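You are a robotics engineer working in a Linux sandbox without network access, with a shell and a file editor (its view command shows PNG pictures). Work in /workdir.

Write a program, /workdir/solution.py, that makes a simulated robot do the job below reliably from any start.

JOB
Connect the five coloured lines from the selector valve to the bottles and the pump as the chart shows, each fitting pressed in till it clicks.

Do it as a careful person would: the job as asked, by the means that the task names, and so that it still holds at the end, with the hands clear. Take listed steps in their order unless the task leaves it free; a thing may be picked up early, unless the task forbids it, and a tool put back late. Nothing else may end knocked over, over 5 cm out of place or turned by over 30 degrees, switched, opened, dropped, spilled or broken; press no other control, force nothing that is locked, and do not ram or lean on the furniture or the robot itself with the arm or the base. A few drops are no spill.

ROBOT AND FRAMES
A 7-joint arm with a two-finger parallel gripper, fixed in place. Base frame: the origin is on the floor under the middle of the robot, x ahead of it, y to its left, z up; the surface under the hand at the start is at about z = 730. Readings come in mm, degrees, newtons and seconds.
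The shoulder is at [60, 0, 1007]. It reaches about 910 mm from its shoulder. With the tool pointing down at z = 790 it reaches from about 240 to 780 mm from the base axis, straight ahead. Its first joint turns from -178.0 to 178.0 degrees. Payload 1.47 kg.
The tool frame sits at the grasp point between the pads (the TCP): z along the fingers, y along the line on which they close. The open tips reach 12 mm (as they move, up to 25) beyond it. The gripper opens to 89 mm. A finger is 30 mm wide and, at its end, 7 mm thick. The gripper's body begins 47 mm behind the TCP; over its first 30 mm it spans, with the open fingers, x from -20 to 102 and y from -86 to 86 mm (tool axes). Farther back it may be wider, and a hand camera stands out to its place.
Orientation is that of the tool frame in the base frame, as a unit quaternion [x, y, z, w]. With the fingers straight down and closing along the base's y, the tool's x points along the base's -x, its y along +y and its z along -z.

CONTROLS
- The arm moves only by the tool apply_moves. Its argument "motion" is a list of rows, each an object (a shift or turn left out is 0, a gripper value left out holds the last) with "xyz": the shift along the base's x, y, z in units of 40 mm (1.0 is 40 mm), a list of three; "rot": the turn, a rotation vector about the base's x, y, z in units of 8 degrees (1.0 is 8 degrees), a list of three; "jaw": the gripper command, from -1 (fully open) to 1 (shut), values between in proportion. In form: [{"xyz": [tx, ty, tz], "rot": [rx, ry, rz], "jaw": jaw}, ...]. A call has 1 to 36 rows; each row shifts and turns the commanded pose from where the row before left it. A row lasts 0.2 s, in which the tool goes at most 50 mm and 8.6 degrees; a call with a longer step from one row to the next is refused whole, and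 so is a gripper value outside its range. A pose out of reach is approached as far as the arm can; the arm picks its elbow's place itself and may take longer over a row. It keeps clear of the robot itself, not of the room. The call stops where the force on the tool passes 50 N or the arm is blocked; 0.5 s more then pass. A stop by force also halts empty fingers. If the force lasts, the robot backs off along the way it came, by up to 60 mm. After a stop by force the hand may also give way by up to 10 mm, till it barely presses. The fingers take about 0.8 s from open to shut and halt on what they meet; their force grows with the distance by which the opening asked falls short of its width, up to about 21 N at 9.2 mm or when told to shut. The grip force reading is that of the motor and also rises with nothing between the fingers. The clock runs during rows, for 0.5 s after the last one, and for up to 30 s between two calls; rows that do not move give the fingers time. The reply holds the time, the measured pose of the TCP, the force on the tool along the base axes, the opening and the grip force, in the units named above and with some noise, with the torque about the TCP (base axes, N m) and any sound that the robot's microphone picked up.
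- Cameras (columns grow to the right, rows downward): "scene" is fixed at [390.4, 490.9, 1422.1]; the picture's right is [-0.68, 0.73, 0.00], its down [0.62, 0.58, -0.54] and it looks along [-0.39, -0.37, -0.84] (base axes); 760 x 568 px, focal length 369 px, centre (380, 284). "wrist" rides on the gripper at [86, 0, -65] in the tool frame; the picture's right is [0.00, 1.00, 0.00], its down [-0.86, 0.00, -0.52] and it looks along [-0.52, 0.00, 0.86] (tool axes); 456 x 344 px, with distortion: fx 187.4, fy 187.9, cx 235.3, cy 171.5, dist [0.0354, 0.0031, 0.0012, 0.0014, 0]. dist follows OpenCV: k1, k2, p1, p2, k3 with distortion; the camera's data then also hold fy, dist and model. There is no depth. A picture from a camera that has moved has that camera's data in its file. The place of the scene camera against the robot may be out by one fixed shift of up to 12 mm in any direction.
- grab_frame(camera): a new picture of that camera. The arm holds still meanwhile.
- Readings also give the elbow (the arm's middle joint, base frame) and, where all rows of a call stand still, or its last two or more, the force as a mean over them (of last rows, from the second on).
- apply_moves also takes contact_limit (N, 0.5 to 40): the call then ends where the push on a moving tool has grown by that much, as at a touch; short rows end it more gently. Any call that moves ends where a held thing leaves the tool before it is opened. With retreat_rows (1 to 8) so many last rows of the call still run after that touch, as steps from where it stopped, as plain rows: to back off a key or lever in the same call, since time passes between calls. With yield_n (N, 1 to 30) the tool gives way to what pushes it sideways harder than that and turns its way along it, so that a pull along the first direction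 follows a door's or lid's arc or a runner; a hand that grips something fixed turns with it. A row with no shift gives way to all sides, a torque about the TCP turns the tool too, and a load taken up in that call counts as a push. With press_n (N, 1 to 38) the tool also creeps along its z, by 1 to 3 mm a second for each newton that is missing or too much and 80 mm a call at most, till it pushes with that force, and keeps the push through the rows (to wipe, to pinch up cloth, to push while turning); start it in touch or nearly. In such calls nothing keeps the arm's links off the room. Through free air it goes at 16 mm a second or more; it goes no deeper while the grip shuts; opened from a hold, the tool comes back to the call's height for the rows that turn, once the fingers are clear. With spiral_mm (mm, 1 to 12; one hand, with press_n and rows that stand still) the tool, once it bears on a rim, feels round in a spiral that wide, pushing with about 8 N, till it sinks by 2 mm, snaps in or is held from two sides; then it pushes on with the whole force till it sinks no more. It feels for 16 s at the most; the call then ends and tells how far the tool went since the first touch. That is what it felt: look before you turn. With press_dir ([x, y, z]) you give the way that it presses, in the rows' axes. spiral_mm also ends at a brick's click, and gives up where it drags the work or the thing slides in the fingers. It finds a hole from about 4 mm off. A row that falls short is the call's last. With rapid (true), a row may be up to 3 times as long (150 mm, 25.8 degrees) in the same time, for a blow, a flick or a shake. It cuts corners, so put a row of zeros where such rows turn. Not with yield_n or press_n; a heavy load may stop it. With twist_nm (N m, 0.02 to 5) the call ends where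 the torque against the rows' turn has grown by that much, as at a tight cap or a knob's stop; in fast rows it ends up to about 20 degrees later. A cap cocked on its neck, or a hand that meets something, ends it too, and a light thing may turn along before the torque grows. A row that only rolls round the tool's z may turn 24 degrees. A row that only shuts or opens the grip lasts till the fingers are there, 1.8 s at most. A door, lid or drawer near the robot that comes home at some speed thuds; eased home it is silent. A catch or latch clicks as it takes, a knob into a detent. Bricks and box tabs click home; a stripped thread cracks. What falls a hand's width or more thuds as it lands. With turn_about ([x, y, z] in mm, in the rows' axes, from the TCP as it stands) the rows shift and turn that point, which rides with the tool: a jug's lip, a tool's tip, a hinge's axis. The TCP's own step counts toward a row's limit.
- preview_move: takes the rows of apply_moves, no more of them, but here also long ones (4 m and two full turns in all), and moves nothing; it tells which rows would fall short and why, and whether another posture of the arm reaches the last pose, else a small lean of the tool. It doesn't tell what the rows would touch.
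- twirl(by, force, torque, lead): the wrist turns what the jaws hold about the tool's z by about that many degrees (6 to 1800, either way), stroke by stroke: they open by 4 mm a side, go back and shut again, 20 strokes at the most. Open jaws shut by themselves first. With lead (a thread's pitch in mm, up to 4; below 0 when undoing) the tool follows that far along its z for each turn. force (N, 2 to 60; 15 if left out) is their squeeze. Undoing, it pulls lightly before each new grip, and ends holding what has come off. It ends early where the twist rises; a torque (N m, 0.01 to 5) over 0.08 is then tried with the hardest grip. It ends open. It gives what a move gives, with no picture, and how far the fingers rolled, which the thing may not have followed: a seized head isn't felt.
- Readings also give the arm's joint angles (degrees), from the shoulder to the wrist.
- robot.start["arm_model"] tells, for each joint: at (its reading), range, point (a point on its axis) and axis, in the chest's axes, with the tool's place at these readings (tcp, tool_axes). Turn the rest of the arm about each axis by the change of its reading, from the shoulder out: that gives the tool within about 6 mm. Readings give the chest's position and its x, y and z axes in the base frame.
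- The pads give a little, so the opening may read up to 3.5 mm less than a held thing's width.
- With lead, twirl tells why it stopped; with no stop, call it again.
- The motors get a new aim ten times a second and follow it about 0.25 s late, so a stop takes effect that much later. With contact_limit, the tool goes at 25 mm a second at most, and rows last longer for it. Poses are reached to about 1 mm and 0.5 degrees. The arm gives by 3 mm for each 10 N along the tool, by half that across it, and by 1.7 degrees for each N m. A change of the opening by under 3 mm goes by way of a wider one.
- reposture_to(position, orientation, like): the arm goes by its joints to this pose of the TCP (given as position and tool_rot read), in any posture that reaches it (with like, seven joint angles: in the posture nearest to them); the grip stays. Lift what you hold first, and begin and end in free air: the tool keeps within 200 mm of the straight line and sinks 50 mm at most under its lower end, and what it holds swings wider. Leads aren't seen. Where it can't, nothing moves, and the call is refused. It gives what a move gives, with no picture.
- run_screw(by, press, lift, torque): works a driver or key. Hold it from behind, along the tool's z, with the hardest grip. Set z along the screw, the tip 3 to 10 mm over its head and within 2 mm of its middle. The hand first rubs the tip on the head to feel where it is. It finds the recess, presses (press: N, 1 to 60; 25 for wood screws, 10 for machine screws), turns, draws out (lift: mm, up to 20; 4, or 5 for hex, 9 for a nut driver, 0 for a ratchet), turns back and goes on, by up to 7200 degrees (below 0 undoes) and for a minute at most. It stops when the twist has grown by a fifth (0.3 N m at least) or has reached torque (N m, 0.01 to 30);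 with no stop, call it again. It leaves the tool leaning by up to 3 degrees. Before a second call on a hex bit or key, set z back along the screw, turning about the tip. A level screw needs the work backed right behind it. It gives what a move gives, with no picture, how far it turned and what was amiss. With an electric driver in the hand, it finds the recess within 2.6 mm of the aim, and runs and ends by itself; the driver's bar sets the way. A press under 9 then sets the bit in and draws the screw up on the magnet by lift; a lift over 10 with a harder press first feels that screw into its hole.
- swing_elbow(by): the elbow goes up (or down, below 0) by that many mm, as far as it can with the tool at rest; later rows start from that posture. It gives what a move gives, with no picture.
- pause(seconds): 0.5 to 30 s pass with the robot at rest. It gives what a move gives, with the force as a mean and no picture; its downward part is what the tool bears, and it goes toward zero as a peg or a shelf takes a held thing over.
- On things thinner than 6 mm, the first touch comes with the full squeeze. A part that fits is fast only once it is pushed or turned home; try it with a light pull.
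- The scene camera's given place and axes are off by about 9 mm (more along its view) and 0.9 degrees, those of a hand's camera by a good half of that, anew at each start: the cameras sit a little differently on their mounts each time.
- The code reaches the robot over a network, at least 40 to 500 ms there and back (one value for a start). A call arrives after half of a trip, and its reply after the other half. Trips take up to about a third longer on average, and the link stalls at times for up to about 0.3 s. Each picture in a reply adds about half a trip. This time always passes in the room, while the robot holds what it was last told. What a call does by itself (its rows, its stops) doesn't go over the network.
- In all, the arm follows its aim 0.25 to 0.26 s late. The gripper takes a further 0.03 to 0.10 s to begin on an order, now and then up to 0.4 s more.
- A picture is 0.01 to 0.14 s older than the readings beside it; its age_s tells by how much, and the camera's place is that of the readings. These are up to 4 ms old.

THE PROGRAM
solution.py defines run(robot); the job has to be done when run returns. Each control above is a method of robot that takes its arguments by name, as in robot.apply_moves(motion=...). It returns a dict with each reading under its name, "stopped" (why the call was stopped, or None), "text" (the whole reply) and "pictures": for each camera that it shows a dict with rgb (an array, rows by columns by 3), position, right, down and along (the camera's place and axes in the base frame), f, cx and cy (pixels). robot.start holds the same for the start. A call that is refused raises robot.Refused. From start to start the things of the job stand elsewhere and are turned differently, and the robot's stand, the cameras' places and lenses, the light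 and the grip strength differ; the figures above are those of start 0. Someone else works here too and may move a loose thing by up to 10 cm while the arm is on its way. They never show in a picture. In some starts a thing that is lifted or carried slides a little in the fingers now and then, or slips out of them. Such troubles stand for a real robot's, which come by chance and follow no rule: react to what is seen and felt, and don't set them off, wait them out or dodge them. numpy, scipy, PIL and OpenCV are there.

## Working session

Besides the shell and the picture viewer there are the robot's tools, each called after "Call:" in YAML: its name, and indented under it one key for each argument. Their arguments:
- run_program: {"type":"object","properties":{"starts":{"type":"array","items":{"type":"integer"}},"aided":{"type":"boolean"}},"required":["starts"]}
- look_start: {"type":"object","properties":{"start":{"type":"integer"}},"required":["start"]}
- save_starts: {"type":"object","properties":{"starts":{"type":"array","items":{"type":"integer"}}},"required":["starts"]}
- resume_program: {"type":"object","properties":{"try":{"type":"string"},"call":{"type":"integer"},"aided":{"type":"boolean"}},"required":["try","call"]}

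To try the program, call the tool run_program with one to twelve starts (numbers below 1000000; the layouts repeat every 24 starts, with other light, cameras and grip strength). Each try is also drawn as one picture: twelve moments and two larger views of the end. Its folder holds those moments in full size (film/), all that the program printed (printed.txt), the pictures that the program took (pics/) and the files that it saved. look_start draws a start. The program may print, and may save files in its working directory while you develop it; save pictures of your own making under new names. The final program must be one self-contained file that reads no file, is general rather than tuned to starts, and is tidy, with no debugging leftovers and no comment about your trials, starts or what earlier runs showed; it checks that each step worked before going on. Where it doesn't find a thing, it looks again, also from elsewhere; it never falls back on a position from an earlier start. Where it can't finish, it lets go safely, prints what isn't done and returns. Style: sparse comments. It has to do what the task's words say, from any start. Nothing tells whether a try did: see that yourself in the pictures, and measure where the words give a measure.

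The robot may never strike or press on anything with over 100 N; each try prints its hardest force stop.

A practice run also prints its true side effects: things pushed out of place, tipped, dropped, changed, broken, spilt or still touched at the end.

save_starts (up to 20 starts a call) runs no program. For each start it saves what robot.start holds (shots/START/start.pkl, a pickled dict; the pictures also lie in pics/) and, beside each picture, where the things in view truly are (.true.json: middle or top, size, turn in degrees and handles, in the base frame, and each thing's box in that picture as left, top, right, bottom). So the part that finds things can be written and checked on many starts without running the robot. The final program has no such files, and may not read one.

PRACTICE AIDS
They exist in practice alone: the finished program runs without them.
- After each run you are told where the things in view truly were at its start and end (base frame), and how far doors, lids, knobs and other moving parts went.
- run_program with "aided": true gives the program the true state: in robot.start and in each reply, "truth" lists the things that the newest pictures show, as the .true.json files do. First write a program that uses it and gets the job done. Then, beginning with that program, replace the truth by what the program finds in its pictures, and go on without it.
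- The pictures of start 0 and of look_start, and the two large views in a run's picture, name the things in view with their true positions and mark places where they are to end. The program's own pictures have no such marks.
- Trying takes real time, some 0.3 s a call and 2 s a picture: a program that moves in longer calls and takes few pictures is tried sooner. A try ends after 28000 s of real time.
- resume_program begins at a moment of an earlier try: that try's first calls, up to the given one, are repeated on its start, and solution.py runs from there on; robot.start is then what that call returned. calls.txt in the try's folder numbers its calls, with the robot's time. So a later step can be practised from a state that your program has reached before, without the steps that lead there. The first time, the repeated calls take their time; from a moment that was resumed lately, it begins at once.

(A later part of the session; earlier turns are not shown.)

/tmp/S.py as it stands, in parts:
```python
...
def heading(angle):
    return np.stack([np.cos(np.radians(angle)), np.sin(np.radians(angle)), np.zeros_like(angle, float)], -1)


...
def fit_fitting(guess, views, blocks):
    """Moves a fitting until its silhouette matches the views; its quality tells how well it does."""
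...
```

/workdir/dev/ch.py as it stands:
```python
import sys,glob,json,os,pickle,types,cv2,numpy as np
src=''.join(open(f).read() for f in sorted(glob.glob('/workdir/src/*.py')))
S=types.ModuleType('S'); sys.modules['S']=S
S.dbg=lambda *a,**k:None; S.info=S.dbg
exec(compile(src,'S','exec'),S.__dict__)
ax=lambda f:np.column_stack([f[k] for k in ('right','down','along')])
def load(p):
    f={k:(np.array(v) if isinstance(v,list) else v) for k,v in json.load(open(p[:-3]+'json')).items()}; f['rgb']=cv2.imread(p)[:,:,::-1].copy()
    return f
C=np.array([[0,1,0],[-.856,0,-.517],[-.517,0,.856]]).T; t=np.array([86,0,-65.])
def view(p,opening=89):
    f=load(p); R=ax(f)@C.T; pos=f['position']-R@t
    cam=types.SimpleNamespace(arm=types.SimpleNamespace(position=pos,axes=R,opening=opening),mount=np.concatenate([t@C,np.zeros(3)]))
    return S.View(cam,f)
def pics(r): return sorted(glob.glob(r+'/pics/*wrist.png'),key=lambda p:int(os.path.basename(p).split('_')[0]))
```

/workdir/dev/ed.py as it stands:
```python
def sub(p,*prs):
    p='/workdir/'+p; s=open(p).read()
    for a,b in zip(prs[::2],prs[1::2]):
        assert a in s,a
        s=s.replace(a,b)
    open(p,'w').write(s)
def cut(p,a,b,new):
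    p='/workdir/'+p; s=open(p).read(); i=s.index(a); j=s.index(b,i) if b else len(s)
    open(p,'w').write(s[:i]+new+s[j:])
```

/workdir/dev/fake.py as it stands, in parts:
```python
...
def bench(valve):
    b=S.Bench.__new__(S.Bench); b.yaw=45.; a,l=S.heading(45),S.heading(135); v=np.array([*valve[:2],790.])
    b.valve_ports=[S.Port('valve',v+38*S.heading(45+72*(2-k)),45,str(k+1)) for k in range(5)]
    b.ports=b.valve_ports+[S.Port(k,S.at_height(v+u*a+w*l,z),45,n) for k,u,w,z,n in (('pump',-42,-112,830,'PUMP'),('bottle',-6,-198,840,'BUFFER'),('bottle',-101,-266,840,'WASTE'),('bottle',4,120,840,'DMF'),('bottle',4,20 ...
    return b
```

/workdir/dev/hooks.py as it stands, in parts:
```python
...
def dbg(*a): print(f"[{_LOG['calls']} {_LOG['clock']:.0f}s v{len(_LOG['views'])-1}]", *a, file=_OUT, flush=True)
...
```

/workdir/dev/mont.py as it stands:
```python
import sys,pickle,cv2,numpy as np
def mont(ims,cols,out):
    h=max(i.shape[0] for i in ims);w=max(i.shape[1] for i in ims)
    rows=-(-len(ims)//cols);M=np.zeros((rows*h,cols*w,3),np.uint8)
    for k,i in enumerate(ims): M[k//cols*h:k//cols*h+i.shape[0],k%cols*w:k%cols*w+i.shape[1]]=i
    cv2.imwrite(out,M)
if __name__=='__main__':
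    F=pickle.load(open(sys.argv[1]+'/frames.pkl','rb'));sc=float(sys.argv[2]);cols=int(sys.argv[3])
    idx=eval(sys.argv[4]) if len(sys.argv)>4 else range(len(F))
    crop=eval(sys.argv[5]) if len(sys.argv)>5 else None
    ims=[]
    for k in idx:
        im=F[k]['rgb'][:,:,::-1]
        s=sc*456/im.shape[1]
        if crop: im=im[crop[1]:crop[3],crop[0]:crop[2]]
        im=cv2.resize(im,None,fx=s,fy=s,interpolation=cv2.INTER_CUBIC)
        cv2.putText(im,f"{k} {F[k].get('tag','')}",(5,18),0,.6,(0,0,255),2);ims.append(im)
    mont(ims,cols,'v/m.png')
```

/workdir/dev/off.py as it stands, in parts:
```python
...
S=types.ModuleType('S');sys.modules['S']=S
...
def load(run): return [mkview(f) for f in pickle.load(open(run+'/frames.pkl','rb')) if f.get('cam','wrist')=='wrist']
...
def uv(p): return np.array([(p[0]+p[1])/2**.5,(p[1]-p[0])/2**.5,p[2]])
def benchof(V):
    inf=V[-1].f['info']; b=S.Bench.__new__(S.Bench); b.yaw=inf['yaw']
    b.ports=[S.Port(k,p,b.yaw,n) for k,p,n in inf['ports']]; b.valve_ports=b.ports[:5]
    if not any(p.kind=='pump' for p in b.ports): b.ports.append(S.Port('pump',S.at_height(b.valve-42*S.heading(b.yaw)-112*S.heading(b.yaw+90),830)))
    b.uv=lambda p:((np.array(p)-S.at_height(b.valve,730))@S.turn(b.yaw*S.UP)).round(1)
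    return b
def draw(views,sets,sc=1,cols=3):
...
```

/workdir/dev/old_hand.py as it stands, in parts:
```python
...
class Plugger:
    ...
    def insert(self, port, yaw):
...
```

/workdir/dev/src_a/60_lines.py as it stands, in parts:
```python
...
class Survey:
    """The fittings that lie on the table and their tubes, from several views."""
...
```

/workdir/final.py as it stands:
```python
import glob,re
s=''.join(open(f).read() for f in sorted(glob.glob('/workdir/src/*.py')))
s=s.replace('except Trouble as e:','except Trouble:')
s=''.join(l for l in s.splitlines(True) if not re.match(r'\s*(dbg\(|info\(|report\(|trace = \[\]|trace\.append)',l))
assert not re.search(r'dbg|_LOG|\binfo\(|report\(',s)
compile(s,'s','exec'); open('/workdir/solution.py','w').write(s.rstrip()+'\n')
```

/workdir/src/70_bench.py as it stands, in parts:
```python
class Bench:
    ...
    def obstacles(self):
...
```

Call:
run_program:
  starts: [4219,6019,6043,6022,6046,6003,6012,6016,6011,6020,6007,6000]
  aided: true

```text
start 4219: the program ran to its end; ended at 110 s after 101 calls; force stops 0; side effects: none; picture: runs/061_start4219/film.png
truly, at the start (base frame, mm): red line middle [206.0, 280.0, 732.0]; red fitting middle [71.0, 427.0, 736.0], turned 43.0 degrees; red fitting middle [341.0, 132.0, 736.0], turned 42.0 degrees; white line middle [162.0, 366.0, 732.0]; white fitting middle [20.0, 507.0, 736.0], turned 45.0 degrees; white fitting middle [304.0, 224.0, 736.0], turned 45.0 degrees; yellow line middle [210.0, 378.0, 732.0]; yellow fitting middle [70.0, 520.0, 736.0], turned 46.0 degrees; yellow fitting middle [331.0, 221.0, 736.0], turned 30.0 degrees; blue line middle [278.0, 351.0, 732.0]; blue fitting middle [157.0, 509.0, 736.0], turned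 37.0 degrees; blue fitting middle [398.0, 190.0, 736.0], turned 33.0 degrees; green line middle [276.0, 438.0, 732.0]; green fitting middle [146.0, 590.0, 736.0], turned 40.0 degrees; green fitting middle [405.0, 285.0, 736.0], turned 40.0 degrees; tip rack middle [675.0, 173.0, 757.0], turned -45.0 degrees
truly, at the end (base frame, mm): red line middle [206.0, 280.0, 732.0]; red fitting middle [71.0, 427.0, 736.0], turned 43.0 degrees; red fitting middle [341.0, 132.0, 736.0], turned 42.0 degrees; white line middle [162.0, 366.0, 732.0]; white fitting middle [20.0, 507.0, 736.0], turned 45.0 degrees; white fitting middle [304.0, 224.0, 736.0], turned 45.0 degrees; yellow line middle [210.0, 378.0, 732.0]; yellow fitting middle [70.0, 520.0, 736.0], turned 46.0 degrees; yellow fitting middle [331.0, 221.0, 736.0], turned 30.0 degrees; blue line middle [278.0, 351.0, 732.0]; blue fitting middle [157.0, 509.0, 736.0], turned 37.0 degrees; blue fitting middle [398.0, 190.0, 736.0], turned 33.0 degrees; green line middle [276.0, 438.0, 732.0]; green fitting middle [146.0, 590.0, 736.0], turned 40.0 degrees; green fitting middle [405.0, 285.0, 736.0], turned 40.0 degrees; line chart middle [552.0, 541.0, 863.0], turned -58.0 degrees
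looking only: views 16 fittings 10 worst 2.2

start 6019: the program ran to its end; ended at 113 s after 100 calls; force stops 0; side effects: none; picture: runs/061_start6019/film.png
truly, at the start (base frame, mm): red line middle [206.0, 280.0, 732.0]; red fitting middle [71.0, 427.0, 736.0], turned 43.0 degrees; red fitting middle [341.0, 132.0, 736.0], turned 42.0 degrees; white line middle [162.0, 366.0, 732.0]; white fitting middle [20.0, 507.0, 736.0], turned 45.0 degrees; white fitting middle [304.0, 224.0, 736.0], turned 45.0 degrees; yellow line middle [210.0, 378.0, 732.0]; yellow fitting middle [70.0, 520.0, 736.0], turned 46.0 degrees; yellow fitting middle [331.0, 221.0, 736.0], turned 30.0 degrees; blue line middle [278.0, 351.0, 732.0]; blue fitting middle [157.0, 509.0, 736.0], turned 37.0 degrees; blue fitting middle [398.0, 190.0, 736.0], turned 33.0 degrees; green line middle [276.0, 438.0, 732.0]; green fitting middle [146.0, 590.0, 736.0], turned 40.0 degrees; green fitting middle [405.0, 285.0, 736.0], turned 40.0 degrees; line chart middle [552.0, 541.0, 863.0], turned -58.0 degrees
truly, at the end (base frame, mm): red line middle [206.0, 280.0, 732.0]; red fitting middle [71.0, 427.0, 736.0], turned 43.0 degrees; red fitting middle [341.0, 132.0, 736.0], turned 42.0 degrees; white line middle [162.0, 366.0, 732.0]; white fitting middle [20.0, 507.0, 736.0], turned 45.0 degrees; white fitting middle [304.0, 224.0, 736.0], turned 45.0 degrees; yellow line middle [210.0, 378.0, 732.0]; yellow fitting middle [70.0, 520.0, 736.0], turned 46.0 degrees; yellow fitting middle [331.0, 221.0, 736.0], turned 30.0 degrees; blue line middle [278.0, 351.0, 732.0]; blue fitting middle [157.0, 509.0, 736.0], turned 37.0 degrees; blue fitting middle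 [398.0, 190.0, 736.0], turned 33.0 degrees; green line middle [276.0, 438.0, 732.0]; green fitting middle [146.0, 590.0, 736.0], turned 40.0 degrees; green fitting middle [405.0, 285.0, 736.0], turned 40.0 degrees; line chart middle [552.0, 541.0, 863.0], turned -58.0 degrees
looking only: views 16 fittings 10 worst 2.5

start 6043: the program ran to its end; ended at 106 s after 97 calls; force stops 0; side effects: none; picture: runs/061_start6043/film.png
truly, at the start (base frame, mm): red line middle [206.0, 280.0, 732.0]; red fitting middle [71.0, 427.0, 736.0], turned 43.0 degrees; red fitting middle [341.0, 132.0, 736.0], turned 42.0 degrees; white line middle [162.0, 366.0, 732.0]; white fitting middle [20.0, 507.0, 736.0], turned 45.0 degrees; white fitting middle [304.0, 224.0, 736.0], turned 45.0 degrees; yellow line middle [210.0, 378.0, 732.0]; yellow fitting middle [70.0, 520.0, 736.0], turned 46.0 degrees; yellow fitting middle [331.0, 221.0, 736.0], turned 30.0 degrees; blue line middle [278.0, 351.0, 732.0]; blue fitting middle [157.0, 509.0, 736.0], turned 37.0 degrees; blue fitting middle [398.0, 190.0, 736.0], turned 33.0 degrees; green line middle [276.0, 438.0, 732.0]; green fitting middle [146.0, 590.0, 736.0], turned 40.0 degrees; green fitting middle [405.0, 285.0, 736.0], turned 40.0 degrees
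truly, at the end (base frame, mm): red line middle [206.0, 280.0, 732.0]; red fitting middle [71.0, 427.0, 736.0], turned 43.0 degrees; red fitting middle [341.0, 132.0, 736.0], turned 42.0 degrees; white line middle [162.0, 366.0, 732.0]; white fitting middle [20.0, 507.0, 736.0], turned 45.0 degrees; white fitting middle [304.0, 224.0, 736.0], turned 45.0 degrees; yellow line middle [210.0, 378.0, 732.0]; yellow fitting middle [70.0, 520.0, 736.0], turned 46.0 degrees; yellow fitting middle [331.0, 221.0, 736.0], turned 30.0 degrees; blue line middle [278.0, 351.0, 732.0]; blue fitting middle [157.0, 509.0, 736.0], turned 37.0 degrees; blue fitting middle [398.0, 190.0, 736.0], turned 33.0 degrees; green line middle [276.0, 438.0, 732.0]; green fitting middle [146.0, 590.0, 736.0], turned 40.0 degrees; green fitting middle [405.0, 285.0, 736.0], turned 40.0 degrees; line chart middle [552.0, 541.0, 863.0], turned -58.0 degrees
looking only: views 16 fittings 10 worst 1.6

start 6022: the program ran to its end; ended at 100 s after 99 calls; force stops 0; side effects: none; picture: runs/061_start6022/film.png
truly, at the start (base frame, mm): red line middle [80.0, 473.0, 732.0]; red fitting middle [-56.0, 620.0, 736.0], turned 43.0 degrees; red fitting middle [215.0, 326.0, 736.0], turned 43.0 degrees; white line middle [119.0, 498.0, 732.0]; white fitting middle [-22.0, 640.0, 736.0], turned 45.0 degrees; white fitting middle [261.0, 357.0, 736.0], turned 45.0 degrees; yellow line middle [137.0, 533.0, 732.0]; yellow fitting middle [-4.0, 675.0, 736.0], turned 45.0 degrees; yellow fitting middle [279.0, 392.0, 736.0], turned 45.0 degrees; blue line middle [172.0, 551.0, 732.0]; blue fitting middle [30.0, 692.0, 736.0], turned 45.0 degrees; blue fitting middle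 [313.0, 409.0, 736.0], turned 45.0 degrees; green line middle [202.0, 584.0, 732.0]; green fitting middle [63.0, 727.0, 736.0], turned 44.0 degrees; green fitting middle [342.0, 440.0, 736.0], turned 44.0 degrees
truly, at the end (base frame, mm): red line middle [80.0, 473.0, 732.0]; red fitting middle [-56.0, 620.0, 736.0], turned 43.0 degrees; red fitting middle [215.0, 326.0, 736.0], turned 43.0 degrees; white line middle [119.0, 498.0, 732.0]; white fitting middle [-22.0, 640.0, 736.0], turned 45.0 degrees; white fitting middle [261.0, 357.0, 736.0], turned 45.0 degrees; yellow line middle [137.0, 533.0, 732.0]; yellow fitting middle [-4.0, 675.0, 736.0], turned 45.0 degrees; yellow fitting middle [279.0, 392.0, 736.0], turned 45.0 degrees; blue line middle [172.0, 551.0, 732.0]; blue fitting middle [30.0, 692.0, 736.0], turned 45.0 degrees; blue fitting middle [313.0, 409.0, 736.0], turned 45.0 degrees; green line middle [202.0, 584.0, 732.0]; green fitting middle [63.0, 727.0, 736.0], turned 44.0 degrees; green fitting middle [342.0, 440.0, 736.0], turned 44.0 degrees; line chart middle [501.0, 669.0, 863.0], turned -55.0 degrees
looking only: views 16 fittings 10 worst 1.8

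start 6046: the program ran to its end; ended at 111 s after 102 calls; force stops 0; side effects: none; picture: runs/061_start6046/film.png
truly, at the start (base frame, mm): red line middle [80.0, 473.0, 732.0]; red fitting middle [-56.0, 620.0, 736.0], turned 43.0 degrees; red fitting middle [215.0, 326.0, 736.0], turned 43.0 degrees; white line middle [119.0, 498.0, 732.0]; white fitting middle [-22.0, 640.0, 736.0], turned 45.0 degrees; white fitting middle [261.0, 357.0, 736.0], turned 45.0 degrees; yellow line middle [137.0, 533.0, 732.0]; yellow fitting middle [-4.0, 675.0, 736.0], turned 45.0 degrees; yellow fitting middle [279.0, 392.0, 736.0], turned 45.0 degrees; blue line middle [172.0, 551.0, 732.0]; blue fitting middle [30.0, 692.0, 736.0], turned 45.0 degrees; blue fitting middle [313.0, 409.0, 736.0], turned 45.0 degrees; green line middle [202.0, 584.0, 732.0]; green fitting middle [63.0, 727.0, 736.0], turned 44.0 degrees; green fitting middle [342.0, 440.0, 736.0], turned 44.0 degrees
truly, at the end (base frame, mm): red line middle [80.0, 473.0, 732.0]; red fitting middle [-56.0, 620.0, 736.0], turned 43.0 degrees; red fitting middle [215.0, 326.0, 736.0], turned 43.0 degrees; white line middle [119.0, 498.0, 732.0]; white fitting middle [-22.0, 640.0, 736.0], turned 45.0 degrees; white fitting middle [261.0, 357.0, 736.0], turned 45.0 degrees; yellow line middle [137.0, 533.0, 732.0]; yellow fitting middle [-4.0, 675.0, 736.0], turned 45.0 degrees; yellow fitting middle [279.0, 392.0, 736.0], turned 45.0 degrees; blue line middle [172.0, 551.0, 732.0]; blue fitting middle [30.0, 692.0, 736.0], turned 45.0 degrees; blue fitting middle [313.0, 409.0, 736.0], turned 45.0 degrees; green line middle [202.0, 584.0, 732.0]; green fitting middle [63.0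, 727.0, 736.0], turned 44.0 degrees; green fitting middle [342.0, 440.0, 736.0], turned 44.0 degrees; line chart middle [501.0, 669.0, 863.0], turned -55.0 degrees
looking only: views 17 fittings 10 worst 2.1

start 6003: the program ran to its end; ended at 106 s after 100 calls; force stops 0; side effects: none; picture: runs/061_start6003/film.png
truly, at the start (base frame, mm): red line middle [138.0, 409.0, 732.0]; red fitting middle [269.0, 258.0, 736.0], turned 41.0 degrees; white line middle [262.0, 456.0, 733.0]; white fitting middle [153.0, 624.0, 736.0], turned 37.0 degrees; white fitting middle [364.0, 284.0, 736.0], turned 32.0 degrees; yellow line middle [161.0, 459.0, 732.0]; yellow fitting middle [290.0, 307.0, 736.0], turned 40.0 degrees; blue line middle [206.0, 516.0, 732.0]; blue fitting middle [346.0, 377.0, 736.0], turned 36.0 degrees; green line middle [237.0, 559.0, 732.0]; green fitting middle [369.0, 410.0, 736.0], turned 42.0 degrees; line chart middle [493.0, 687.0, 863.0], turned -61.0 degrees
truly, at the end (base frame, mm): red line middle [138.0, 409.0, 732.0]; red fitting middle [8.0, 560.0, 736.0], turned 41.0 degrees; red fitting middle [269.0, 258.0, 736.0], turned 41.0 degrees; white line middle [262.0, 456.0, 733.0]; white fitting middle [153.0, 624.0, 736.0], turned 37.0 degrees; white fitting middle [364.0, 284.0, 736.0], turned 32.0 degrees; yellow line middle [161.0, 459.0, 732.0]; yellow fitting middle [32.0, 612.0, 736.0], turned 40.0 degrees; yellow fitting middle [290.0, 307.0, 736.0], turned 40.0 degrees; blue line middle [206.0, 516.0, 732.0]; blue fitting middle [66.0, 657.0, 736.0], turned 44.0 degrees; blue fitting middle [346.0, 377.0, 736.0], turned 36.0 degrees; green line middle [237.0, 559.0, 732.0]; green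 fitting middle [104.0, 709.0, 736.0], turned 42.0 degrees; green fitting middle [369.0, 410.0, 736.0], turned 42.0 degrees; line chart middle [493.0, 687.0, 863.0], turned -61.0 degrees
looking only: views 16 fittings 10 worst 1.6

start 6012: the program ran to its end; ended at 143 s after 111 calls; force stops 0; side effects: none; picture: runs/061_start6012/film.png
truly, at the start (base frame, mm): red line middle [11.0, 457.0, 732.0]; red fitting middle [-131.0, 597.0, 736.0], turned 45.0 degrees; red fitting middle [153.0, 316.0, 736.0], turned 45.0 degrees; white line middle [94.0, 407.0, 732.0]; white fitting middle [-30.0, 564.0, 736.0], turned 38.0 degrees; white fitting middle [218.0, 250.0, 736.0], turned 38.0 degrees; yellow line middle [77.0, 488.0, 732.0]; yellow fitting middle [-61.0, 633.0, 736.0], turned 44.0 degrees; yellow fitting middle [215.0, 343.0, 736.0], turned 44.0 degrees; blue line middle [101.0, 551.0, 732.0]; blue fitting middle [-40.0, 692.0, 736.0], turned 45.0 degrees; blue fitting middle [243.0, 409.0, 736.0], turned 45.0 degrees; green line middle [119.0, 585.0, 732.0]; green fitting middle [-23.0, 727.0, 736.0], turned 45.0 degrees; green fitting middle [260.0, 444.0, 736.0], turned 45.0 degrees
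truly, at the end (base frame, mm): red line middle [11.0, 457.0, 732.0]; red fitting middle [-131.0, 597.0, 736.0], turned 45.0 degrees; red fitting middle [153.0, 316.0, 736.0], turned 45.0 degrees; white line middle [94.0, 407.0, 732.0]; white fitting middle [-30.0, 564.0, 736.0], turned 38.0 degrees; white fitting middle [218.0, 250.0, 736.0], turned 38.0 degrees; yellow line middle [77.0, 488.0, 732.0]; yellow fitting middle [-61.0, 633.0, 736.0], turned 44.0 degrees; yellow fitting middle [215.0, 343.0, 736.0], turned 44.0 degrees; blue line middle [101.0, 551.0, 732.0]; blue fitting middle [-40.0, 692.0, 736.0], turned 45.0 degrees; blue fitting middle [243.0, 409.0, 736.0], turned 45.0 degrees; green line middle [119.0, 585.0, 732.0]; green fitting middle [-23.0, 727.0, 736.0], turned 45.0 degrees; green fitting middle [260.0, 444.0, 736.0], turned 45.0 degrees; line chart middle [393.0, 702.0, 863.0], turned -50.0 degrees
looking only: views 18 fittings 10 worst 2.9

start 6016: the program ran to its end; ended at 133 s after 101 calls; force stops 0; side effects: none; picture: runs/061_start6016/film.png
truly, at the start (base frame, mm): red line middle [124.0, 334.0, 732.0]; red fitting middle [-19.0, 474.0, 736.0], turned 46.0 degrees; red fitting middle [267.0, 195.0, 736.0], turned 46.0 degrees; white line middle [186.0, 345.0, 732.0]; white fitting middle [47.0, 489.0, 736.0], turned 44.0 degrees; white fitting middle [325.0, 201.0, 736.0], turned 44.0 degrees; yellow line middle [163.0, 426.0, 732.0]; yellow fitting middle [22.0, 568.0, 736.0], turned 45.0 degrees; yellow fitting middle [304.0, 285.0, 736.0], turned 45.0 degrees; blue line middle [207.0, 445.0, 732.0]; blue fitting middle [66.0, 586.0, 736.0], turned 45.0 degrees; blue fitting middle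 [349.0, 303.0, 736.0], turned 45.0 degrees; green line middle [233.0, 484.0, 732.0]; green fitting middle [95.0, 629.0, 736.0], turned 44.0 degrees; green fitting middle [371.0, 339.0, 736.0], turned 44.0 degrees; manifold cover middle [46.0, 831.0, 739.0], turned -45.0 degrees
truly, at the end (base frame, mm): red line middle [124.0, 334.0, 732.0]; red fitting middle [-19.0, 474.0, 736.0], turned 46.0 degrees; red fitting middle [267.0, 195.0, 736.0], turned 46.0 degrees; white line middle [186.0, 345.0, 732.0]; white fitting middle [47.0, 489.0, 736.0], turned 44.0 degrees; white fitting middle [325.0, 201.0, 736.0], turned 44.0 degrees; yellow line middle [163.0, 426.0, 732.0]; yellow fitting middle [22.0, 568.0, 736.0], turned 45.0 degrees; yellow fitting middle [304.0, 285.0, 736.0], turned 45.0 degrees; blue line middle [207.0, 445.0, 732.0]; blue fitting middle [66.0, 586.0, 736.0], turned 45.0 degrees; blue fitting middle [349.0, 303.0, 736.0], turned 45.0 degrees; green line middle [233.0, 484.0, 732.0]; green fitting middle [95.0, 629.0, 736.0], turned 44.0 degrees; green fitting middle [371.0, 339.0, 736.0], turned 44.0 degrees
looking only: views 16 fittings 10 worst 2.0

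start 6011: the program ran to its end; ended at 108 s after 98 calls; force stops 0; side effects: none; picture: runs/061_start6011/film.png
truly, at the start (base frame, mm): red line middle [175.0, 373.0, 732.0]; red fitting middle [30.0, 511.0, 736.0], turned 46.0 degrees; red fitting middle [320.0, 235.0, 736.0], turned 46.0 degrees; white line middle [225.0, 392.0, 732.0]; white fitting middle [84.0, 534.0, 736.0], turned 45.0 degrees; white fitting middle [367.0, 251.0, 736.0], turned 45.0 degrees; yellow line middle [243.0, 427.0, 732.0]; yellow fitting middle [102.0, 568.0, 736.0], turned 45.0 degrees; yellow fitting middle [385.0, 286.0, 736.0], turned 45.0 degrees; blue line middle [278.0, 445.0, 732.0]; blue fitting middle [136.0, 586.0, 736.0], turned 45.0 degrees; blue fitting middle [419.0, 303.0, 736.0], turned 45.0 degrees; green line middle [295.0, 479.0, 732.0]; green fitting middle [154.0, 621.0, 736.0], turned 45.0 degrees; green fitting middle [437.0, 338.0, 736.0], turned 45.0 degrees
truly, at the end (base frame, mm): red line middle [175.0, 373.0, 732.0]; red fitting middle [30.0, 511.0, 736.0], turned 46.0 degrees; red fitting middle [320.0, 235.0, 736.0], turned 46.0 degrees; white line middle [225.0, 392.0, 732.0]; white fitting middle [84.0, 534.0, 736.0], turned 45.0 degrees; white fitting middle [367.0, 251.0, 736.0], turned 45.0 degrees; yellow line middle [243.0, 427.0, 732.0]; yellow fitting middle [102.0, 568.0, 736.0], turned 45.0 degrees; yellow fitting middle [385.0, 286.0, 736.0], turned 45.0 degrees; blue line middle [278.0, 445.0, 732.0]; blue fitting middle [136.0, 586.0, 736.0], turned 45.0 degrees; blue fitting middle [419.0, 303.0, 736.0], turned 45.0 degrees; green line middle [295.0, 479.0, 732.0]; green fitting middle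 [154.0, 621.0, 736.0], turned 45.0 degrees; green fitting middle [437.0, 338.0, 736.0], turned 45.0 degrees
looking only: views 16 fittings 10 worst 2.4

start 6020: the program ran to its end; ended at 145 s after 104 calls; force stops 0; side effects: none; picture: runs/061_start6020/film.png
truly, at the start (base frame, mm): red line middle [103.0, 443.0, 732.0]; red fitting middle [-42.0, 581.0, 736.0], turned 46.0 degrees; red fitting middle [248.0, 305.0, 736.0], turned 46.0 degrees; white line middle [156.0, 462.0, 732.0]; white fitting middle [15.0, 603.0, 736.0], turned 45.0 degrees; white fitting middle [295.0, 320.0, 736.0], turned 44.0 degrees; yellow line middle [200.0, 419.0, 734.0]; yellow fitting middle [85.0, 581.0, 736.0], turned -144.0 degrees; yellow fitting middle [324.0, 262.0, 736.0], turned 38.0 degrees; blue line middle [200.0, 499.0, 732.0]; blue fitting middle [61.0, 643.0, 736.0], turned 44.0 degrees; blue fitting middle [338.0, 355.0, 736.0], turned 44.0 degrees; green line middle [232.0, 549.0, 732.0]; green fitting middle [83.0, 682.0, 736.0], turned 48.0 degrees; green fitting middle [382.0, 417.0, 736.0], turned 48.0 degrees; line chart middle [553.0, 698.0, 863.0], turned -59.0 degrees
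truly, at the end (base frame, mm): red line middle [103.0, 443.0, 732.0]; red fitting middle [-42.0, 581.0, 736.0], turned 46.0 degrees; red fitting middle [248.0, 305.0, 736.0], turned 46.0 degrees; white line middle [156.0, 462.0, 732.0]; white fitting middle [15.0, 603.0, 736.0], turned 45.0 degrees; white fitting middle [295.0, 320.0, 736.0], turned 44.0 degrees; yellow line middle [200.0, 419.0, 734.0]; yellow fitting middle [85.0, 581.0, 736.0], turned -144.0 degrees; yellow fitting middle [324.0, 262.0, 736.0], turned 38.0 degrees; blue line middle [200.0, 499.0, 732.0]; blue fitting middle [61.0, 643.0, 736.0], turned 44.0 degrees; blue fitting middle [338.0, 355.0, 736.0], turned 44.0 degrees; green line middle [232.0, 549.0, 732.0]; green fitting middle [83.0, 682.0, 736.0], turned 48.0 degrees; green fitting middle [382.0, 417.0, 736.0], turned 48.0 degrees
looking only: views 16 fittings 10 worst 1.8

start 6007: the program ran to its end; ended at 131 s after 104 calls; force stops 0; side effects: none; picture: runs/061_start6007/film.png
truly, at the start (base frame, mm): red line middle [115.0, 421.0, 732.0]; red fitting middle [-20.0, 568.0, 736.0], turned 43.0 degrees; red fitting middle [251.0, 274.0, 736.0], turned 43.0 degrees; white line middle [120.0, 483.0, 732.0]; white fitting middle [-21.0, 625.0, 736.0], turned 45.0 degrees; white fitting middle [262.0, 342.0, 736.0], turned 45.0 degrees; yellow line middle [146.0, 525.0, 732.0]; yellow fitting middle [3.0, 666.0, 736.0], turned 45.0 degrees; yellow fitting middle [288.0, 384.0, 736.0], turned 45.0 degrees; blue line middle [172.0, 551.0, 732.0]; blue fitting middle [30.0, 692.0, 736.0], turned 45.0 degrees; blue fitting middle [313.0, 409.0, 736.0], turned 45.0 degrees; green line middle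 [214.0, 584.0, 732.0]; green fitting middle [76.0, 729.0, 736.0], turned 44.0 degrees; green fitting middle [353.0, 440.0, 736.0], turned 44.0 degrees; tip rack middle [605.0, 315.0, 757.0], turned -45.0 degrees
truly, at the end (base frame, mm): red line middle [115.0, 421.0, 732.0]; red fitting middle [-20.0, 568.0, 736.0], turned 43.0 degrees; red fitting middle [251.0, 274.0, 736.0], turned 43.0 degrees; white line middle [120.0, 483.0, 732.0]; white fitting middle [-21.0, 625.0, 736.0], turned 45.0 degrees; white fitting middle [262.0, 342.0, 736.0], turned 45.0 degrees; yellow line middle [146.0, 525.0, 732.0]; yellow fitting middle [3.0, 666.0, 736.0], turned 45.0 degrees; yellow fitting middle [288.0, 384.0, 736.0], turned 45.0 degrees; blue line middle [172.0, 551.0, 732.0]; blue fitting middle [30.0, 692.0, 736.0], turned 45.0 degrees; blue fitting middle [313.0, 409.0, 736.0], turned 45.0 degrees; green line middle [214.0, 584.0, 732.0]; green fitting middle [76.0, 729.0, 736.0], turned 44.0 degrees; green fitting middle [353.0, 440.0, 736.0], turned 44.0 degrees
looking only: views 16 fittings 10 worst 2.2

start 6000: the program ran to its end; ended at 101 s after 98 calls; force stops 0; side effects: none; picture: runs/061_start6000/film.png
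truly, at the start (base frame, mm): red line middle [60.0, 425.0, 732.0]; red fitting middle [-88.0, 559.0, 736.0], turned 48.0 degrees; red fitting middle [208.0, 290.0, 736.0], turned 48.0 degrees; white line middle [133.0, 443.0, 732.0]; white fitting middle [-15.0, 577.0, 736.0], turned 48.0 degrees; white fitting middle [282.0, 309.0, 736.0], turned 48.0 degrees; yellow line middle [102.0, 498.0, 732.0]; yellow fitting middle [-40.0, 639.0, 736.0], turned 45.0 degrees; yellow fitting middle [243.0, 356.0, 736.0], turned 45.0 degrees; blue line middle [136.0, 515.0, 732.0]; blue fitting middle [-5.0, 657.0, 736.0], turned 45.0 degrees; blue fitting middle [278.0, 374.0, 736.0], turned 45.0 degrees; green line middle [151.0, 562.0, 732.0]; green fitting middle [7.0, 701.0, 736.0], turned 46.0 degrees; green fitting middle [294.0, 422.0, 736.0], turned 46.0 degrees
truly, at the end (base frame, mm): red line middle [60.0, 425.0, 732.0]; red fitting middle [-88.0, 559.0, 736.0], turned 48.0 degrees; red fitting middle [208.0, 290.0, 736.0], turned 48.0 degrees; white line middle [133.0, 443.0, 732.0]; white fitting middle [-15.0, 577.0, 736.0], turned 48.0 degrees; white fitting middle [282.0, 309.0, 736.0], turned 48.0 degrees; yellow line middle [102.0, 498.0, 732.0]; yellow fitting middle [-40.0, 639.0, 736.0], turned 45.0 degrees; yellow fitting middle [243.0, 356.0, 736.0], turned 45.0 degrees; blue line middle [136.0, 515.0, 732.0]; blue fitting middle [-5.0, 657.0, 736.0], turned 45.0 degrees; blue fitting middle [278.0, 374.0, 736.0], turned 45.0 degrees; green line middle [151.0, 562.0, 732.0]; green fitting middle [7.0, 701.0, 736.0], turned 46.0 degrees; green fitting middle [294.0, 422.0, 736.0], turned 46.0 degrees
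looking only: views 16 fittings 10 worst 387.0
```

```bash
cd /workdir && python3 final.py && for r in runs/061_*; do echo -n "${r#*start} "; grep -h -E 'digits|chart|label|false' $r/dbg.txt | sed -E 's/^\[[^]]*\] //; s/chart ([0-9.]{4}).*/c\1/; s/label [a-z]+ [a-z]+ /l/; s/false port.*/FP/' | tr '\n' ' '; echo; done; cat src/60_lines.py
cat > /tmp/d.py <<'E'
import sys; sys.path.insert(0,'/workdir/dev')
from off import *
V=load('runs/061_start6000'); b=benchof(V); b.blocks=b.obstacles()
s=S.Survey(V[-3:],b,dict.fromkeys(S.COLOURS,2))
for c,fs in s.fittings.items(): print(c,[(b.uv(f.centre),round(f.quality,2)) for f in fs])
draw(V[-3:],[([f.centre for f in fs],(255,0,255)) for fs in s.fittings.values()])
E
python3 /tmp/d.py
```

```text
4219 digits [0.68 0.82] c0.84 l0.92 l0.88 l0.97 l0.93 l0.89 
6000 digits [0.7  0.85] c0.82 l0.92 l0.92 l0.97 l0.9 l0.9 
6003 digits [0.68 0.81] c0.83 l0.92 l0.89 l0.96 l0.95 l0.93 
6007 digits [0.68 0.81] c0.81 l0.92 l0.9 l0.97 l0.97 l0.91 
6011 digits [0.69 0.84] c0.82 l0.91 l0.9 l0.96 l0.9 l0.88 
6012 digits [0.69 0.83] c0.68 c0.68 c0.86 l0.9 l0.87 l0.96 l0.93 l0.9 
6016 digits [0.69 0.81] c0.81 l0.91 l0.9 l0.95 l0.95 l0.93 
6019 digits [0.68 0.84] c0.81 l0.84 l0.82 l0.96 l0.86 l0.86 
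6020 digits [0.69 0.85] c0.78 l0.89 l0.85 l0.97 l0.88 l0.87 
6022 digits [0.71 0.85] c0.84 l0.87 l0.86 l0.97 l0.93 l0.88 
6043 digits [0.69 0.83] c0.82 l0.94 l0.86 l0.95 l0.94 l0.94 
6046 digits [0.68 0.81] c0.84 l0.92 l0.89 l0.95 l0.96 l0.91 
@dataclass(eq=False)
class Fitting:
    """The middle of a fitting's body, and its axis toward the nose."""
    colour: str
    centre: np.ndarray
    axis: np.ndarray
    quality: float = 0.0

    @property
    def tip(self):
        return self.centre + self.axis * (BODY / 2 + NOSE)

    @property
    def tail(self):
        return self.centre - self.axis * (BODY / 2 + CONE)

    @property
    def dip(self):
        return float(np.degrees(np.arcsin(-self.axis[2])))

    def in_tool(self, position, axes):
        return Fitting(self.colour, (self.centre - position) @ axes, self.axis @ axes)

    def outline(self, view, pixels):
        """Signed distances of pixels from the coloured part and from the nose."""
        side = unit(np.cross(self.axis, UP))
        angles = np.radians(np.arange(0, 360, 15))
        circle = np.outer(np.cos(angles), side) + np.outer(np.sin(angles), np.cross(side, self.axis))
        end = -BODY / 2 - CONE
        rims = np.array([(BODY / 2, NOSE_R), (BODY / 2 + NOSE, NOSE_R), (-BODY / 2, 6.0), (BODY / 2, 6.0),
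                         (-BODY / 2, 5.5), (end, 2.9), (end, TUBE_R), (end - 20, TUBE_R)])
        # The underside is in shadow, so the colour shows a little high.
        drawn = view.project(self.centre + UP + rims[:, :1, None] * self.axis + rims[:, 1:, None] * circle)
        angles = angles + np.radians(bearing((drawn[3] - drawn[2]).mean(0)))
        normals = np.array([np.cos(angles), np.sin(angles)])
        support = (drawn.reshape(4, -1, 2) @ normals).max(1)
        distance = ((pixels @ normals)[:, None] - support).max(2)
        return distance[:, 1:].min(1), distance[:, 0]


class Patch:
    """The pixels of a view around a fitting."""

    def __init__(self, view, fitting, blocks):
        self.view = view
        scale = view.focal[0] / max((fitting.centre - view.pose()[0]) @ view.pose()[1][:, 2], 60)
        reach = int(32 * scale)
        pixels = np.mgrid[-reach:reach + 1, -reach:reach + 1].reshape(2, -1).T + view.project(fitting.centre).astype(int)
        near = np.minimum(*fitting.outline(view, pixels)) < 2 + 4 * scale
        behind = view.project(fitting.tail - np.outer((0, 16), fitting.axis))
        near &= np.linalg.norm(pixels - behind[0], axis=1) < np.linalg.norm(pixels - behind[1], axis=1)
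        clear = sample(view.unblocked(blocks), pixels) > 0
        self.usable = (near & clear).sum() > max(0.8 * near.sum(), 60)
        self.pixels = pixels[near & clear]
        self.values = sample(view.tint(fitting.colour), self.pixels)

    def misfit(self, fitting, blur):
        """What is left of the tint after taking out the fitting's silhouette, as a share of the whole."""
        body, nose = (0.5 - 0.5 * np.tanh(d / blur) for d in fitting.outline(self.view, self.pixels))
        shape = body + nose * (1 - body) * {"yellow": 0.3, "white": 0.15}.get(fitting.colour, 0)
        strength = max(shape @ self.values / (shape @ shape + 1e-6), 0.35)
        return (self.values - strength * shape) / (np.linalg.norm(self.values) + 0.1)


def fit_fitting(guess, views, blocks):
    """Moves a fitting until its silhouette matches the views; its quality tells how well it does."""
    def posed(x):
        return Fitting(guess.colour, x[:3], heading(x[3]) * np.cos(np.radians(x[4])) - UP * np.sin(np.radians(x[4])))

    def misfit(x):
        dip = np.radians(x[4])
        resting = TABLE + max(BODY_R * np.cos(dip) + BODY / 2 * abs(np.sin(dip)), (BODY / 2 + NOSE) * np.sin(dip) + 2)
        prior = [(x[2] - resting) / 30, x[4] / leeway, (x[5] - 1.2) / 6]
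        return np.concatenate([patch.misfit(posed(x), x[5]) for patch in patches] + [prior])

    x = np.array([*guess.centre, bearing(guess.axis), guess.dip, 1.3])
    leeway = 300
    for last in (False, False, True):
        patches = [patch for patch in (Patch(view, posed(x), blocks) for view in views) if patch.usable]
        if last or not patches:
            break
        x = x + least_squares(lambda step: misfit(x + step), np.zeros(6), x_scale=(2, 2, 2, 8, 8, 0.2), ftol=1e-3, max_nfev=12).x
        # A fitting that looks nearly level lies on one of its flats.
        leeway = 10 if abs(x[4]) < 11 else 300
    fitting = posed(x)
    fitting.quality = 1 - float(np.median([np.linalg.norm(patch.misfit(fitting, x[5])) for patch in patches] or [1]))
    return fitting


def trace_tube(views, colour, start, direction, length):
    """Follows a tube through the views; each row holds a point on it and how plainly that shows."""
    bends = np.array([np.zeros(3)] + [size * heading(a) for size in (0.12, 0.3) for a in range(0, 360, 45)])
    paths, ways, total = np.array([[[*start, 1.0]]]), direction[None], np.zeros(1)
    for _ in range(int(length / STRIDE)):
        side = unit(np.cross(ways, (0.02, 0.01, 1.0)))
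        ways = unit(ways[:, None] + bends[:, :1] * side[:, None] + bends[:, 1:2] * np.cross(ways, side)[:, None])
        points = paths[:, -1:, :3] + STRIDE * ways
        shown = np.sort([np.log(0.06 + sample(view.ridges(colour), view.project(points), UNSEEN)) for view in views], 0)
        plain = np.minimum(shown.mean(0), shown[-2]) - 0.15 * np.maximum(TABLE - points[..., 2], 0)
        total = (total[:, None] + plain - 3 * (bends ** 2).sum(1)).ravel()
        steps = np.dstack([points, np.exp(plain) - 0.06]).reshape(-1, 4)
        order = np.argsort(-total)[:600]
        keep = order[np.sort(np.unique((steps[order, :3] // 1.5) @ (1e8, 1e4, 1), return_index=True)[1])[:100]]
        paths = np.concatenate([paths[keep // len(bends)], steps[keep, None]], 1)
        ways, total = ways.reshape(-1, 3)[keep], total[keep]
    return paths[0, 1:]


class Survey:
    """The fittings that lie on the table and their tubes, from several views."""

    def __init__(self, views, bench, free_ends):
        self.views, self.blocks = views, bench.blocks
        self.floor = bench.place(*np.mgrid[-320:100:5, -360:360:5][..., None])
        self.hanging = Cloud([self.carve(colour, 17)[0] for colour in COLOURS if colour not in free_ends])
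        self.fittings, self.tubes = {}, {}
        plans = [Plan(view, bench.place(-130, 0, BODY_R), 420, 1.6, blocks=self.blocks) for view in views]
        for colour, count in free_ends.items():
            guesses = self.guesses(colour, plans)
            found = [fit_fitting(guess, views, self.blocks) for guess in guesses[:count + 1]]
            self.fittings[colour] = []
            for fitting in sorted(found, key=lambda f: -f.quality):
                new = all(apart(fitting.centre, other.centre) > 12 for other in self.fittings[colour])
                if new and fitting.quality > 0.55 and fitting.centre[2] > TABLE + BODY_R / 2:
                    self.fittings[colour].append(fitting)
            ends = self.fittings[colour] = self.fittings[colour][:count]
            traces = [trace_tube(views, colour, end.tail, -end.axis, TUBE / max(len(ends), 1)) for end in ends or guesses[:1]]
            self.tubes[colour] = np.vstack([np.zeros((0, 3))] + [plain_part(trace)[:, :3] for trace in traces])

    def carve(self, colour, lowest):
        """Points above that height at which the views agree on a stretch of tube, and how plainly it shows there."""
        white = colour == "white"
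        images = [np.where(view.unblocked(self.blocks if white else ()), cv2.dilate(view.ridges(colour), None), np.nan)
                  for view in self.views]
        heights, layers = np.arange(lowest, 200, 5), []
        for height in heights:
            points = self.floor + height * UP
            shown = np.array([sample(image, view.project(points), np.nan) for image, view in zip(images, self.views)])
            votes = (shown > 0.25).sum(0)
            agreed = (votes >= 2 + white) & (votes > 0.7 * np.isfinite(shown).sum(0))
            agreed[agreed] = np.min([block.distance(points[agreed]) for block in self.blocks], 0) > 8
            layers.append(agreed * np.nansum(shown, 0))
        plain = np.dstack(layers)
        pieces = ndimage.label(ndimage.binary_dilation(plain), np.ones((3, 3, 3)))[0]
        lengths = np.array([0] + [max(pieces[box].shape[:2]) for box in ndimage.find_objects(pieces)])
        i, j, k = np.nonzero(plain * (lengths[pieces] > 9))
        return self.floor[i, j] + np.outer(heights[k], UP), plain[i, j, k]

    def line_from(self, fitting):
        """Points along a fitting and its tube; the third is the fitting's middle."""
        tube = plain_part(trace_tube(self.views, fitting.colour, fitting.tail, -fitting.axis, TUBE))[:, :3]
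        return np.vstack([fitting.centre - np.outer(np.arange(-2, 4) * STRIDE, fitting.axis), tube])

    def whole_tube(self, colour):
        """A tube traced both ways from where it shows best."""
        points, shown = self.carve(colour, 2)
        if len(points) < 10:
            raise Trouble("it is nowhere to be seen")
        tubes = []
        for _ in range(5):
            seed = points[shown.argmax()]
            distance = np.linalg.norm(points - seed, axis=1)
            along = np.linalg.svd(points[distance < 25] - seed)[2][0]
            back, forth = (plain_part(trace_tube(self.views, colour, seed, way, TUBE + STUB)) for way in (-along, along))
            tube = np.vstack([back[::-1], [*seed, 0], forth])
            tubes += [tube[first:first + int((TUBE + STUB) / STRIDE)] for first in range(len(back) + 1)]
            shown = shown * (distance > 50)
        return max(tubes, key=lambda tube: (tube[:, 3] - 0.17).sum() + apart(tube[0], tube[-1]) / 40)[:, :3]

    def guesses(self, colour, plans):
        """Thick places of that colour with a tube leading off, the likeliest first."""
        plan, seen = plans[0], np.array([plan.seen for plan in plans])
        layers = np.sqrt([plan.redraw(view.tint(colour)) for plan, view in zip(plans, self.views)])
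        tint = ((layers * seen).sum(0) / seen.sum(0).clip(1, None)).astype(np.float32) ** 2
        offsets = plan.points[:41, :41] - plan.points[20, 20]
        yaws, scores = range(0, 180, 15), []
        for yaw in yaws:
            along, across = np.abs(offsets @ heading(yaw)), np.abs(offsets @ heading(yaw + 90))
            body = (along < 12) & (across < 6)
            around = (along < 24) & (across < 13) & ~body
            scores.append(cv2.filter2D(tint, -1, body / body.sum() - 1.5 * around / around.sum()))
        scores, guesses = np.dstack(scores), []
        for index in peaks(scores.max(2), 0.1, 15, 14):
            centre, along = plan.points[index], heading(yaws[scores[index].argmax()])
            plain = [np.percentile(trace_tube(self.views, colour, centre + 16 * way, way, 66)[2:, 3], 35) for way in (-along, along)]
            if max(plain) > 0.17:
                axis = along if plain[0] > plain[1] else -along
                guesses.append(Fitting(colour, centre + 2 * axis, axis, scores[index].max()))
        return guesses

    def others(self, colour):
        """Points on the tubes of the other colours, where they are down on the table."""
        points = np.vstack([np.zeros((1, 3))] + [tube for c, tube in self.tubes.items() if c != colour])
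        return points[points[:, 2] < TABLE + 22]

    def clutter(self, *fittings):
        """The hanging tubes and the other fittings, as obstacles."""
        return [self.hanging] + [Block(f.centre, f.centre[2] + BODY_R, 4.5, (15, 0), bearing(f.axis))
                                 for ends in self.fittings.values() for f in ends if f not in fittings]

    def cover(self, colour, points):
        """How strongly another line's colour shows on top of these points."""
        def shown(c):
            return np.median([sample(view.tint(c), view.project(points)) for view in self.views], 0)

        return max((shown(other) - shown(colour)).max(initial=0) for other in self.tubes)


def plain_part(trace):
    """A traced tube up to where it fades."""
    return trace[:np.argmax(np.cumsum(np.append(0, np.minimum(trace[:, 3], 0.3) - 0.15)))]


red [(array([-258.2,  200.7,    6. ]), 0.88), (array([-236.9, -197.7,    6.3]), 0.85)]
yellow [(array([-167.6,  222.9,    5.9]), 0.88), (array([-165.1, -175.1,    6.4]), 0.87)]
green [(array([-90.5, 233.9,   5.9]), 0.84), (array([ -82.4, -163.3,    6.4]), 0.83)]
blue [(array([-130.4,  210.8,    5.7]), 0.87), (array([-127.9, -186.1,    6.2]), 0.87)]
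white [(array([-194. ,  162.7,    6.9]), 0.78), (array([-531.5,  -97.1,    8.3]), 0.62)]
```

View /workdir/v/m.png

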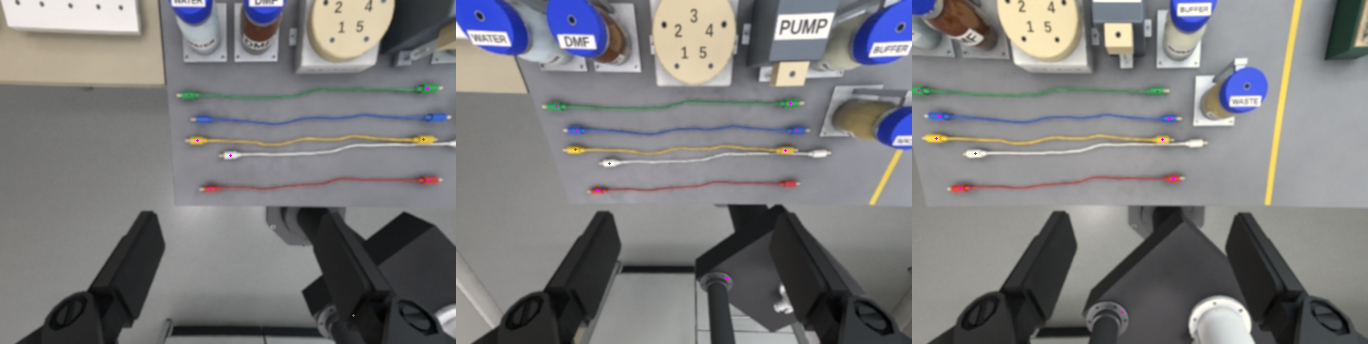

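```bash
cd /workdir && cat > /tmp/d.py <<'E'
import sys; sys.path.insert(0,'/workdir/dev')
from off import *
V=load('runs/061_start6000'); b=benchof(V); b.blocks=b.obstacles()
g=S.Survey.guesses
def gg(self,c,p):
    r=g(self,c,p)
    for f in r:
        q=S.fit_fitting(f,self.views,self.blocks); print(b.uv(f.centre),round(f.quality,2),b.uv(q.centre),round(q.quality,2))
    return r
S.Survey.guesses=gg
s=S.Survey(V[-3:],b,{'white':2})
E
python3 /tmp/d.py
python3 - <<'E'
import glob,re,collections
U=[]
for f in sorted(glob.glob('/workdir/runs/*/dbg.txt')):
    for l in open(f):
        if '] seen' in l:
            for c,body in re.findall(r"'(\w+)': \[(.*?\))?\](?=, '|})",l):
                for m in re.findall(r'\(\[(-?\d+), (-?\d+), (-?\d+)\], -?\d+, -?\d+, ([\d.]+)\)',body):
                    U.append((int(m[0]),int(m[1]),int(m[2]),float(m[3]),c,f.split('/')[3]))
print(len(U))
seen=set()
for u in sorted(U):
    if (u[0]<-285 or u[0]>30 or abs(u[1])>400) and (u[5],u[4]) not in seen: seen.add((u[5],u[4])); print(u)
E
```

```text
[-194.3  164.5    6.5] 0.59 [-194.   162.7    6.9] 0.78
[-532.5  -97.7    6.5] 0.33 [-531.5  -97.1    8.3] 0.62
2751
(-648, 74, 7, 0.61, 'white', '017_start26')
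(-579, -37, 9, 0.76, 'white', '055_start4112')
(-531, -97, 9, 0.58, 'white', '016_start0')
(-287, -186, 7, 0.82, 'green', '018_start43')
```

```bash
cd /workdir && cat > /tmp/d.py <<'E'
import sys; sys.path.insert(0,'/workdir/dev')
from off import *
V=load('runs/061_start6000'); b=benchof(V); b.blocks=b.obstacles()
t=S.trace_tube
def tt(v,c,p,w,L):
    r=t(v,c,p,w,L)
    if L==66: print(b.uv(p-16*w),np.percentile(r[2:,3],35).round(2))
    return r
S.trace_tube=tt
pk=S.peaks
def pp(score,*a):
    r=pk(score,*a); print([round(float(score[i]),2) for i in r]); return r
S.peaks=pp
s=S.Survey(V[-3:],b,{'white':2})
E
python3 /tmp/d.py | paste - - 
```

```text
[0.72, 0.66, 0.63, 0.59, 0.57, 0.52, 0.39, 0.37, 0.33, 0.3, 0.27, 0.21, 0.19, 0.17]	[ 11.9 -75.    6.5] 0.0
[ 11.9 -75.    6.5] 0.12	[-362.5 -287.6    6.5] 0.12
[-362.5 -287.6    6.5] 0.07	[ -12.9 -477.9    6.5] 0.06
[ -12.9 -477.9    6.5] 0.12	[-194.3  162.5    6.5] 0.34
[-194.3  162.5    6.5] 0.01	[-171.6 -235.6    6.5] 0.01
[-171.6 -235.6    6.5] 0.16	[ 14.1 316.5   6.5] 0.05
[ 14.1 316.5   6.5] 0.12	[  11.2 -148.5    6.5] 0.11
[  11.2 -148.5    6.5] 0.12	[-606.1  -35.7    6.5] 0.06
[-606.1  -35.7    6.5] 0.07	[-531.1  -96.3    6.5] 0.1
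[-531.1  -96.3    6.5] 0.28	[-567.7  -19.6    6.5] 0.12
[-567.7  -19.6    6.5] 0.12	[-347.9 -268.3    6.5] 0.1
[-347.9 -268.3    6.5] 0.03	[-543.9  -31.9    6.5] 0.12
[-543.9  -31.9    6.5] 0.12	[-533.9   -1.3    6.5] 0.09
[-533.9   -1.3    6.5] 0.06	[  8.3 340.2   6.5] 0.01
[  8.3 340.2   6.5] 0.12	
```

```bash
cd /workdir && python3 - <<'E'
import sys; sys.path.insert(0,'dev')
from ed import sub
sub('src/60_lines.py','''blocks=self.blocks) for view in views]
        for colour, count''','''blocks=self.blocks) for view in views]
        for plan in plans:
            # Any nearer are the robot's stand and the floor.
            plan.seen &= (plan.points - bench.valve) @ heading(bench.yaw) > -360
        for colour, count''')
E
python3 /tmp/d.py | paste - - | head -12
cat > /tmp/e.py <<'E'
import sys; sys.path.insert(0,'/workdir/dev')
from ch import *
from mont import mont
P=pics(sys.argv[1]); print(len(P))
ims=[]
for p in eval('P['+sys.argv[2]+']'):
    im=cv2.resize(cv2.imread(p),None,fx=.6,fy=.6,interpolation=cv2.INTER_AREA); cv2.putText(im,os.path.basename(p).split('_')[0],(3,14),0,.5,(0,0,255),2); ims.append(im)
mont(ims,5,'v/m.png')
E
python3 /tmp/e.py runs/059_start4206 -28:-8
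```

```text
[0.72, 0.63, 0.61, 0.59, 0.57, 0.52, 0.39, 0.21, 0.17, 0.16, 0.13, 0.1]	[ 11.9 -75.    6.5] 0.0
[ 11.9 -75.    6.5] 0.12	[ -12.9 -477.9    6.5] 0.06
[ -12.9 -477.9    6.5] 0.12	[-353.5 -278.5    6.5] 0.07
[-353.5 -278.5    6.5] 0.12	[-194.3  162.5    6.5] 0.34
[-194.3  162.5    6.5] 0.01	[-171.6 -235.6    6.5] 0.01
[-171.6 -235.6    6.5] 0.16	[ 14.1 316.5   6.5] 0.05
[ 14.1 316.5   6.5] 0.12	[  11.2 -148.5    6.5] 0.11
[  11.2 -148.5    6.5] 0.12	[-347.8  -90.7    6.5] 0.12
[-347.8  -90.7    6.5] 0.06	[  8.3 340.2   6.5] 0.01
[  8.3 340.2   6.5] 0.12	[-2.5 63.   6.5] 0.36
[-2.5 63.   6.5] 0.14	[-60.4 282.1   6.5] 0.04
[-60.4 282.1   6.5] 0.1	[-174.9  -56.8    6.5] 0.31
76
```

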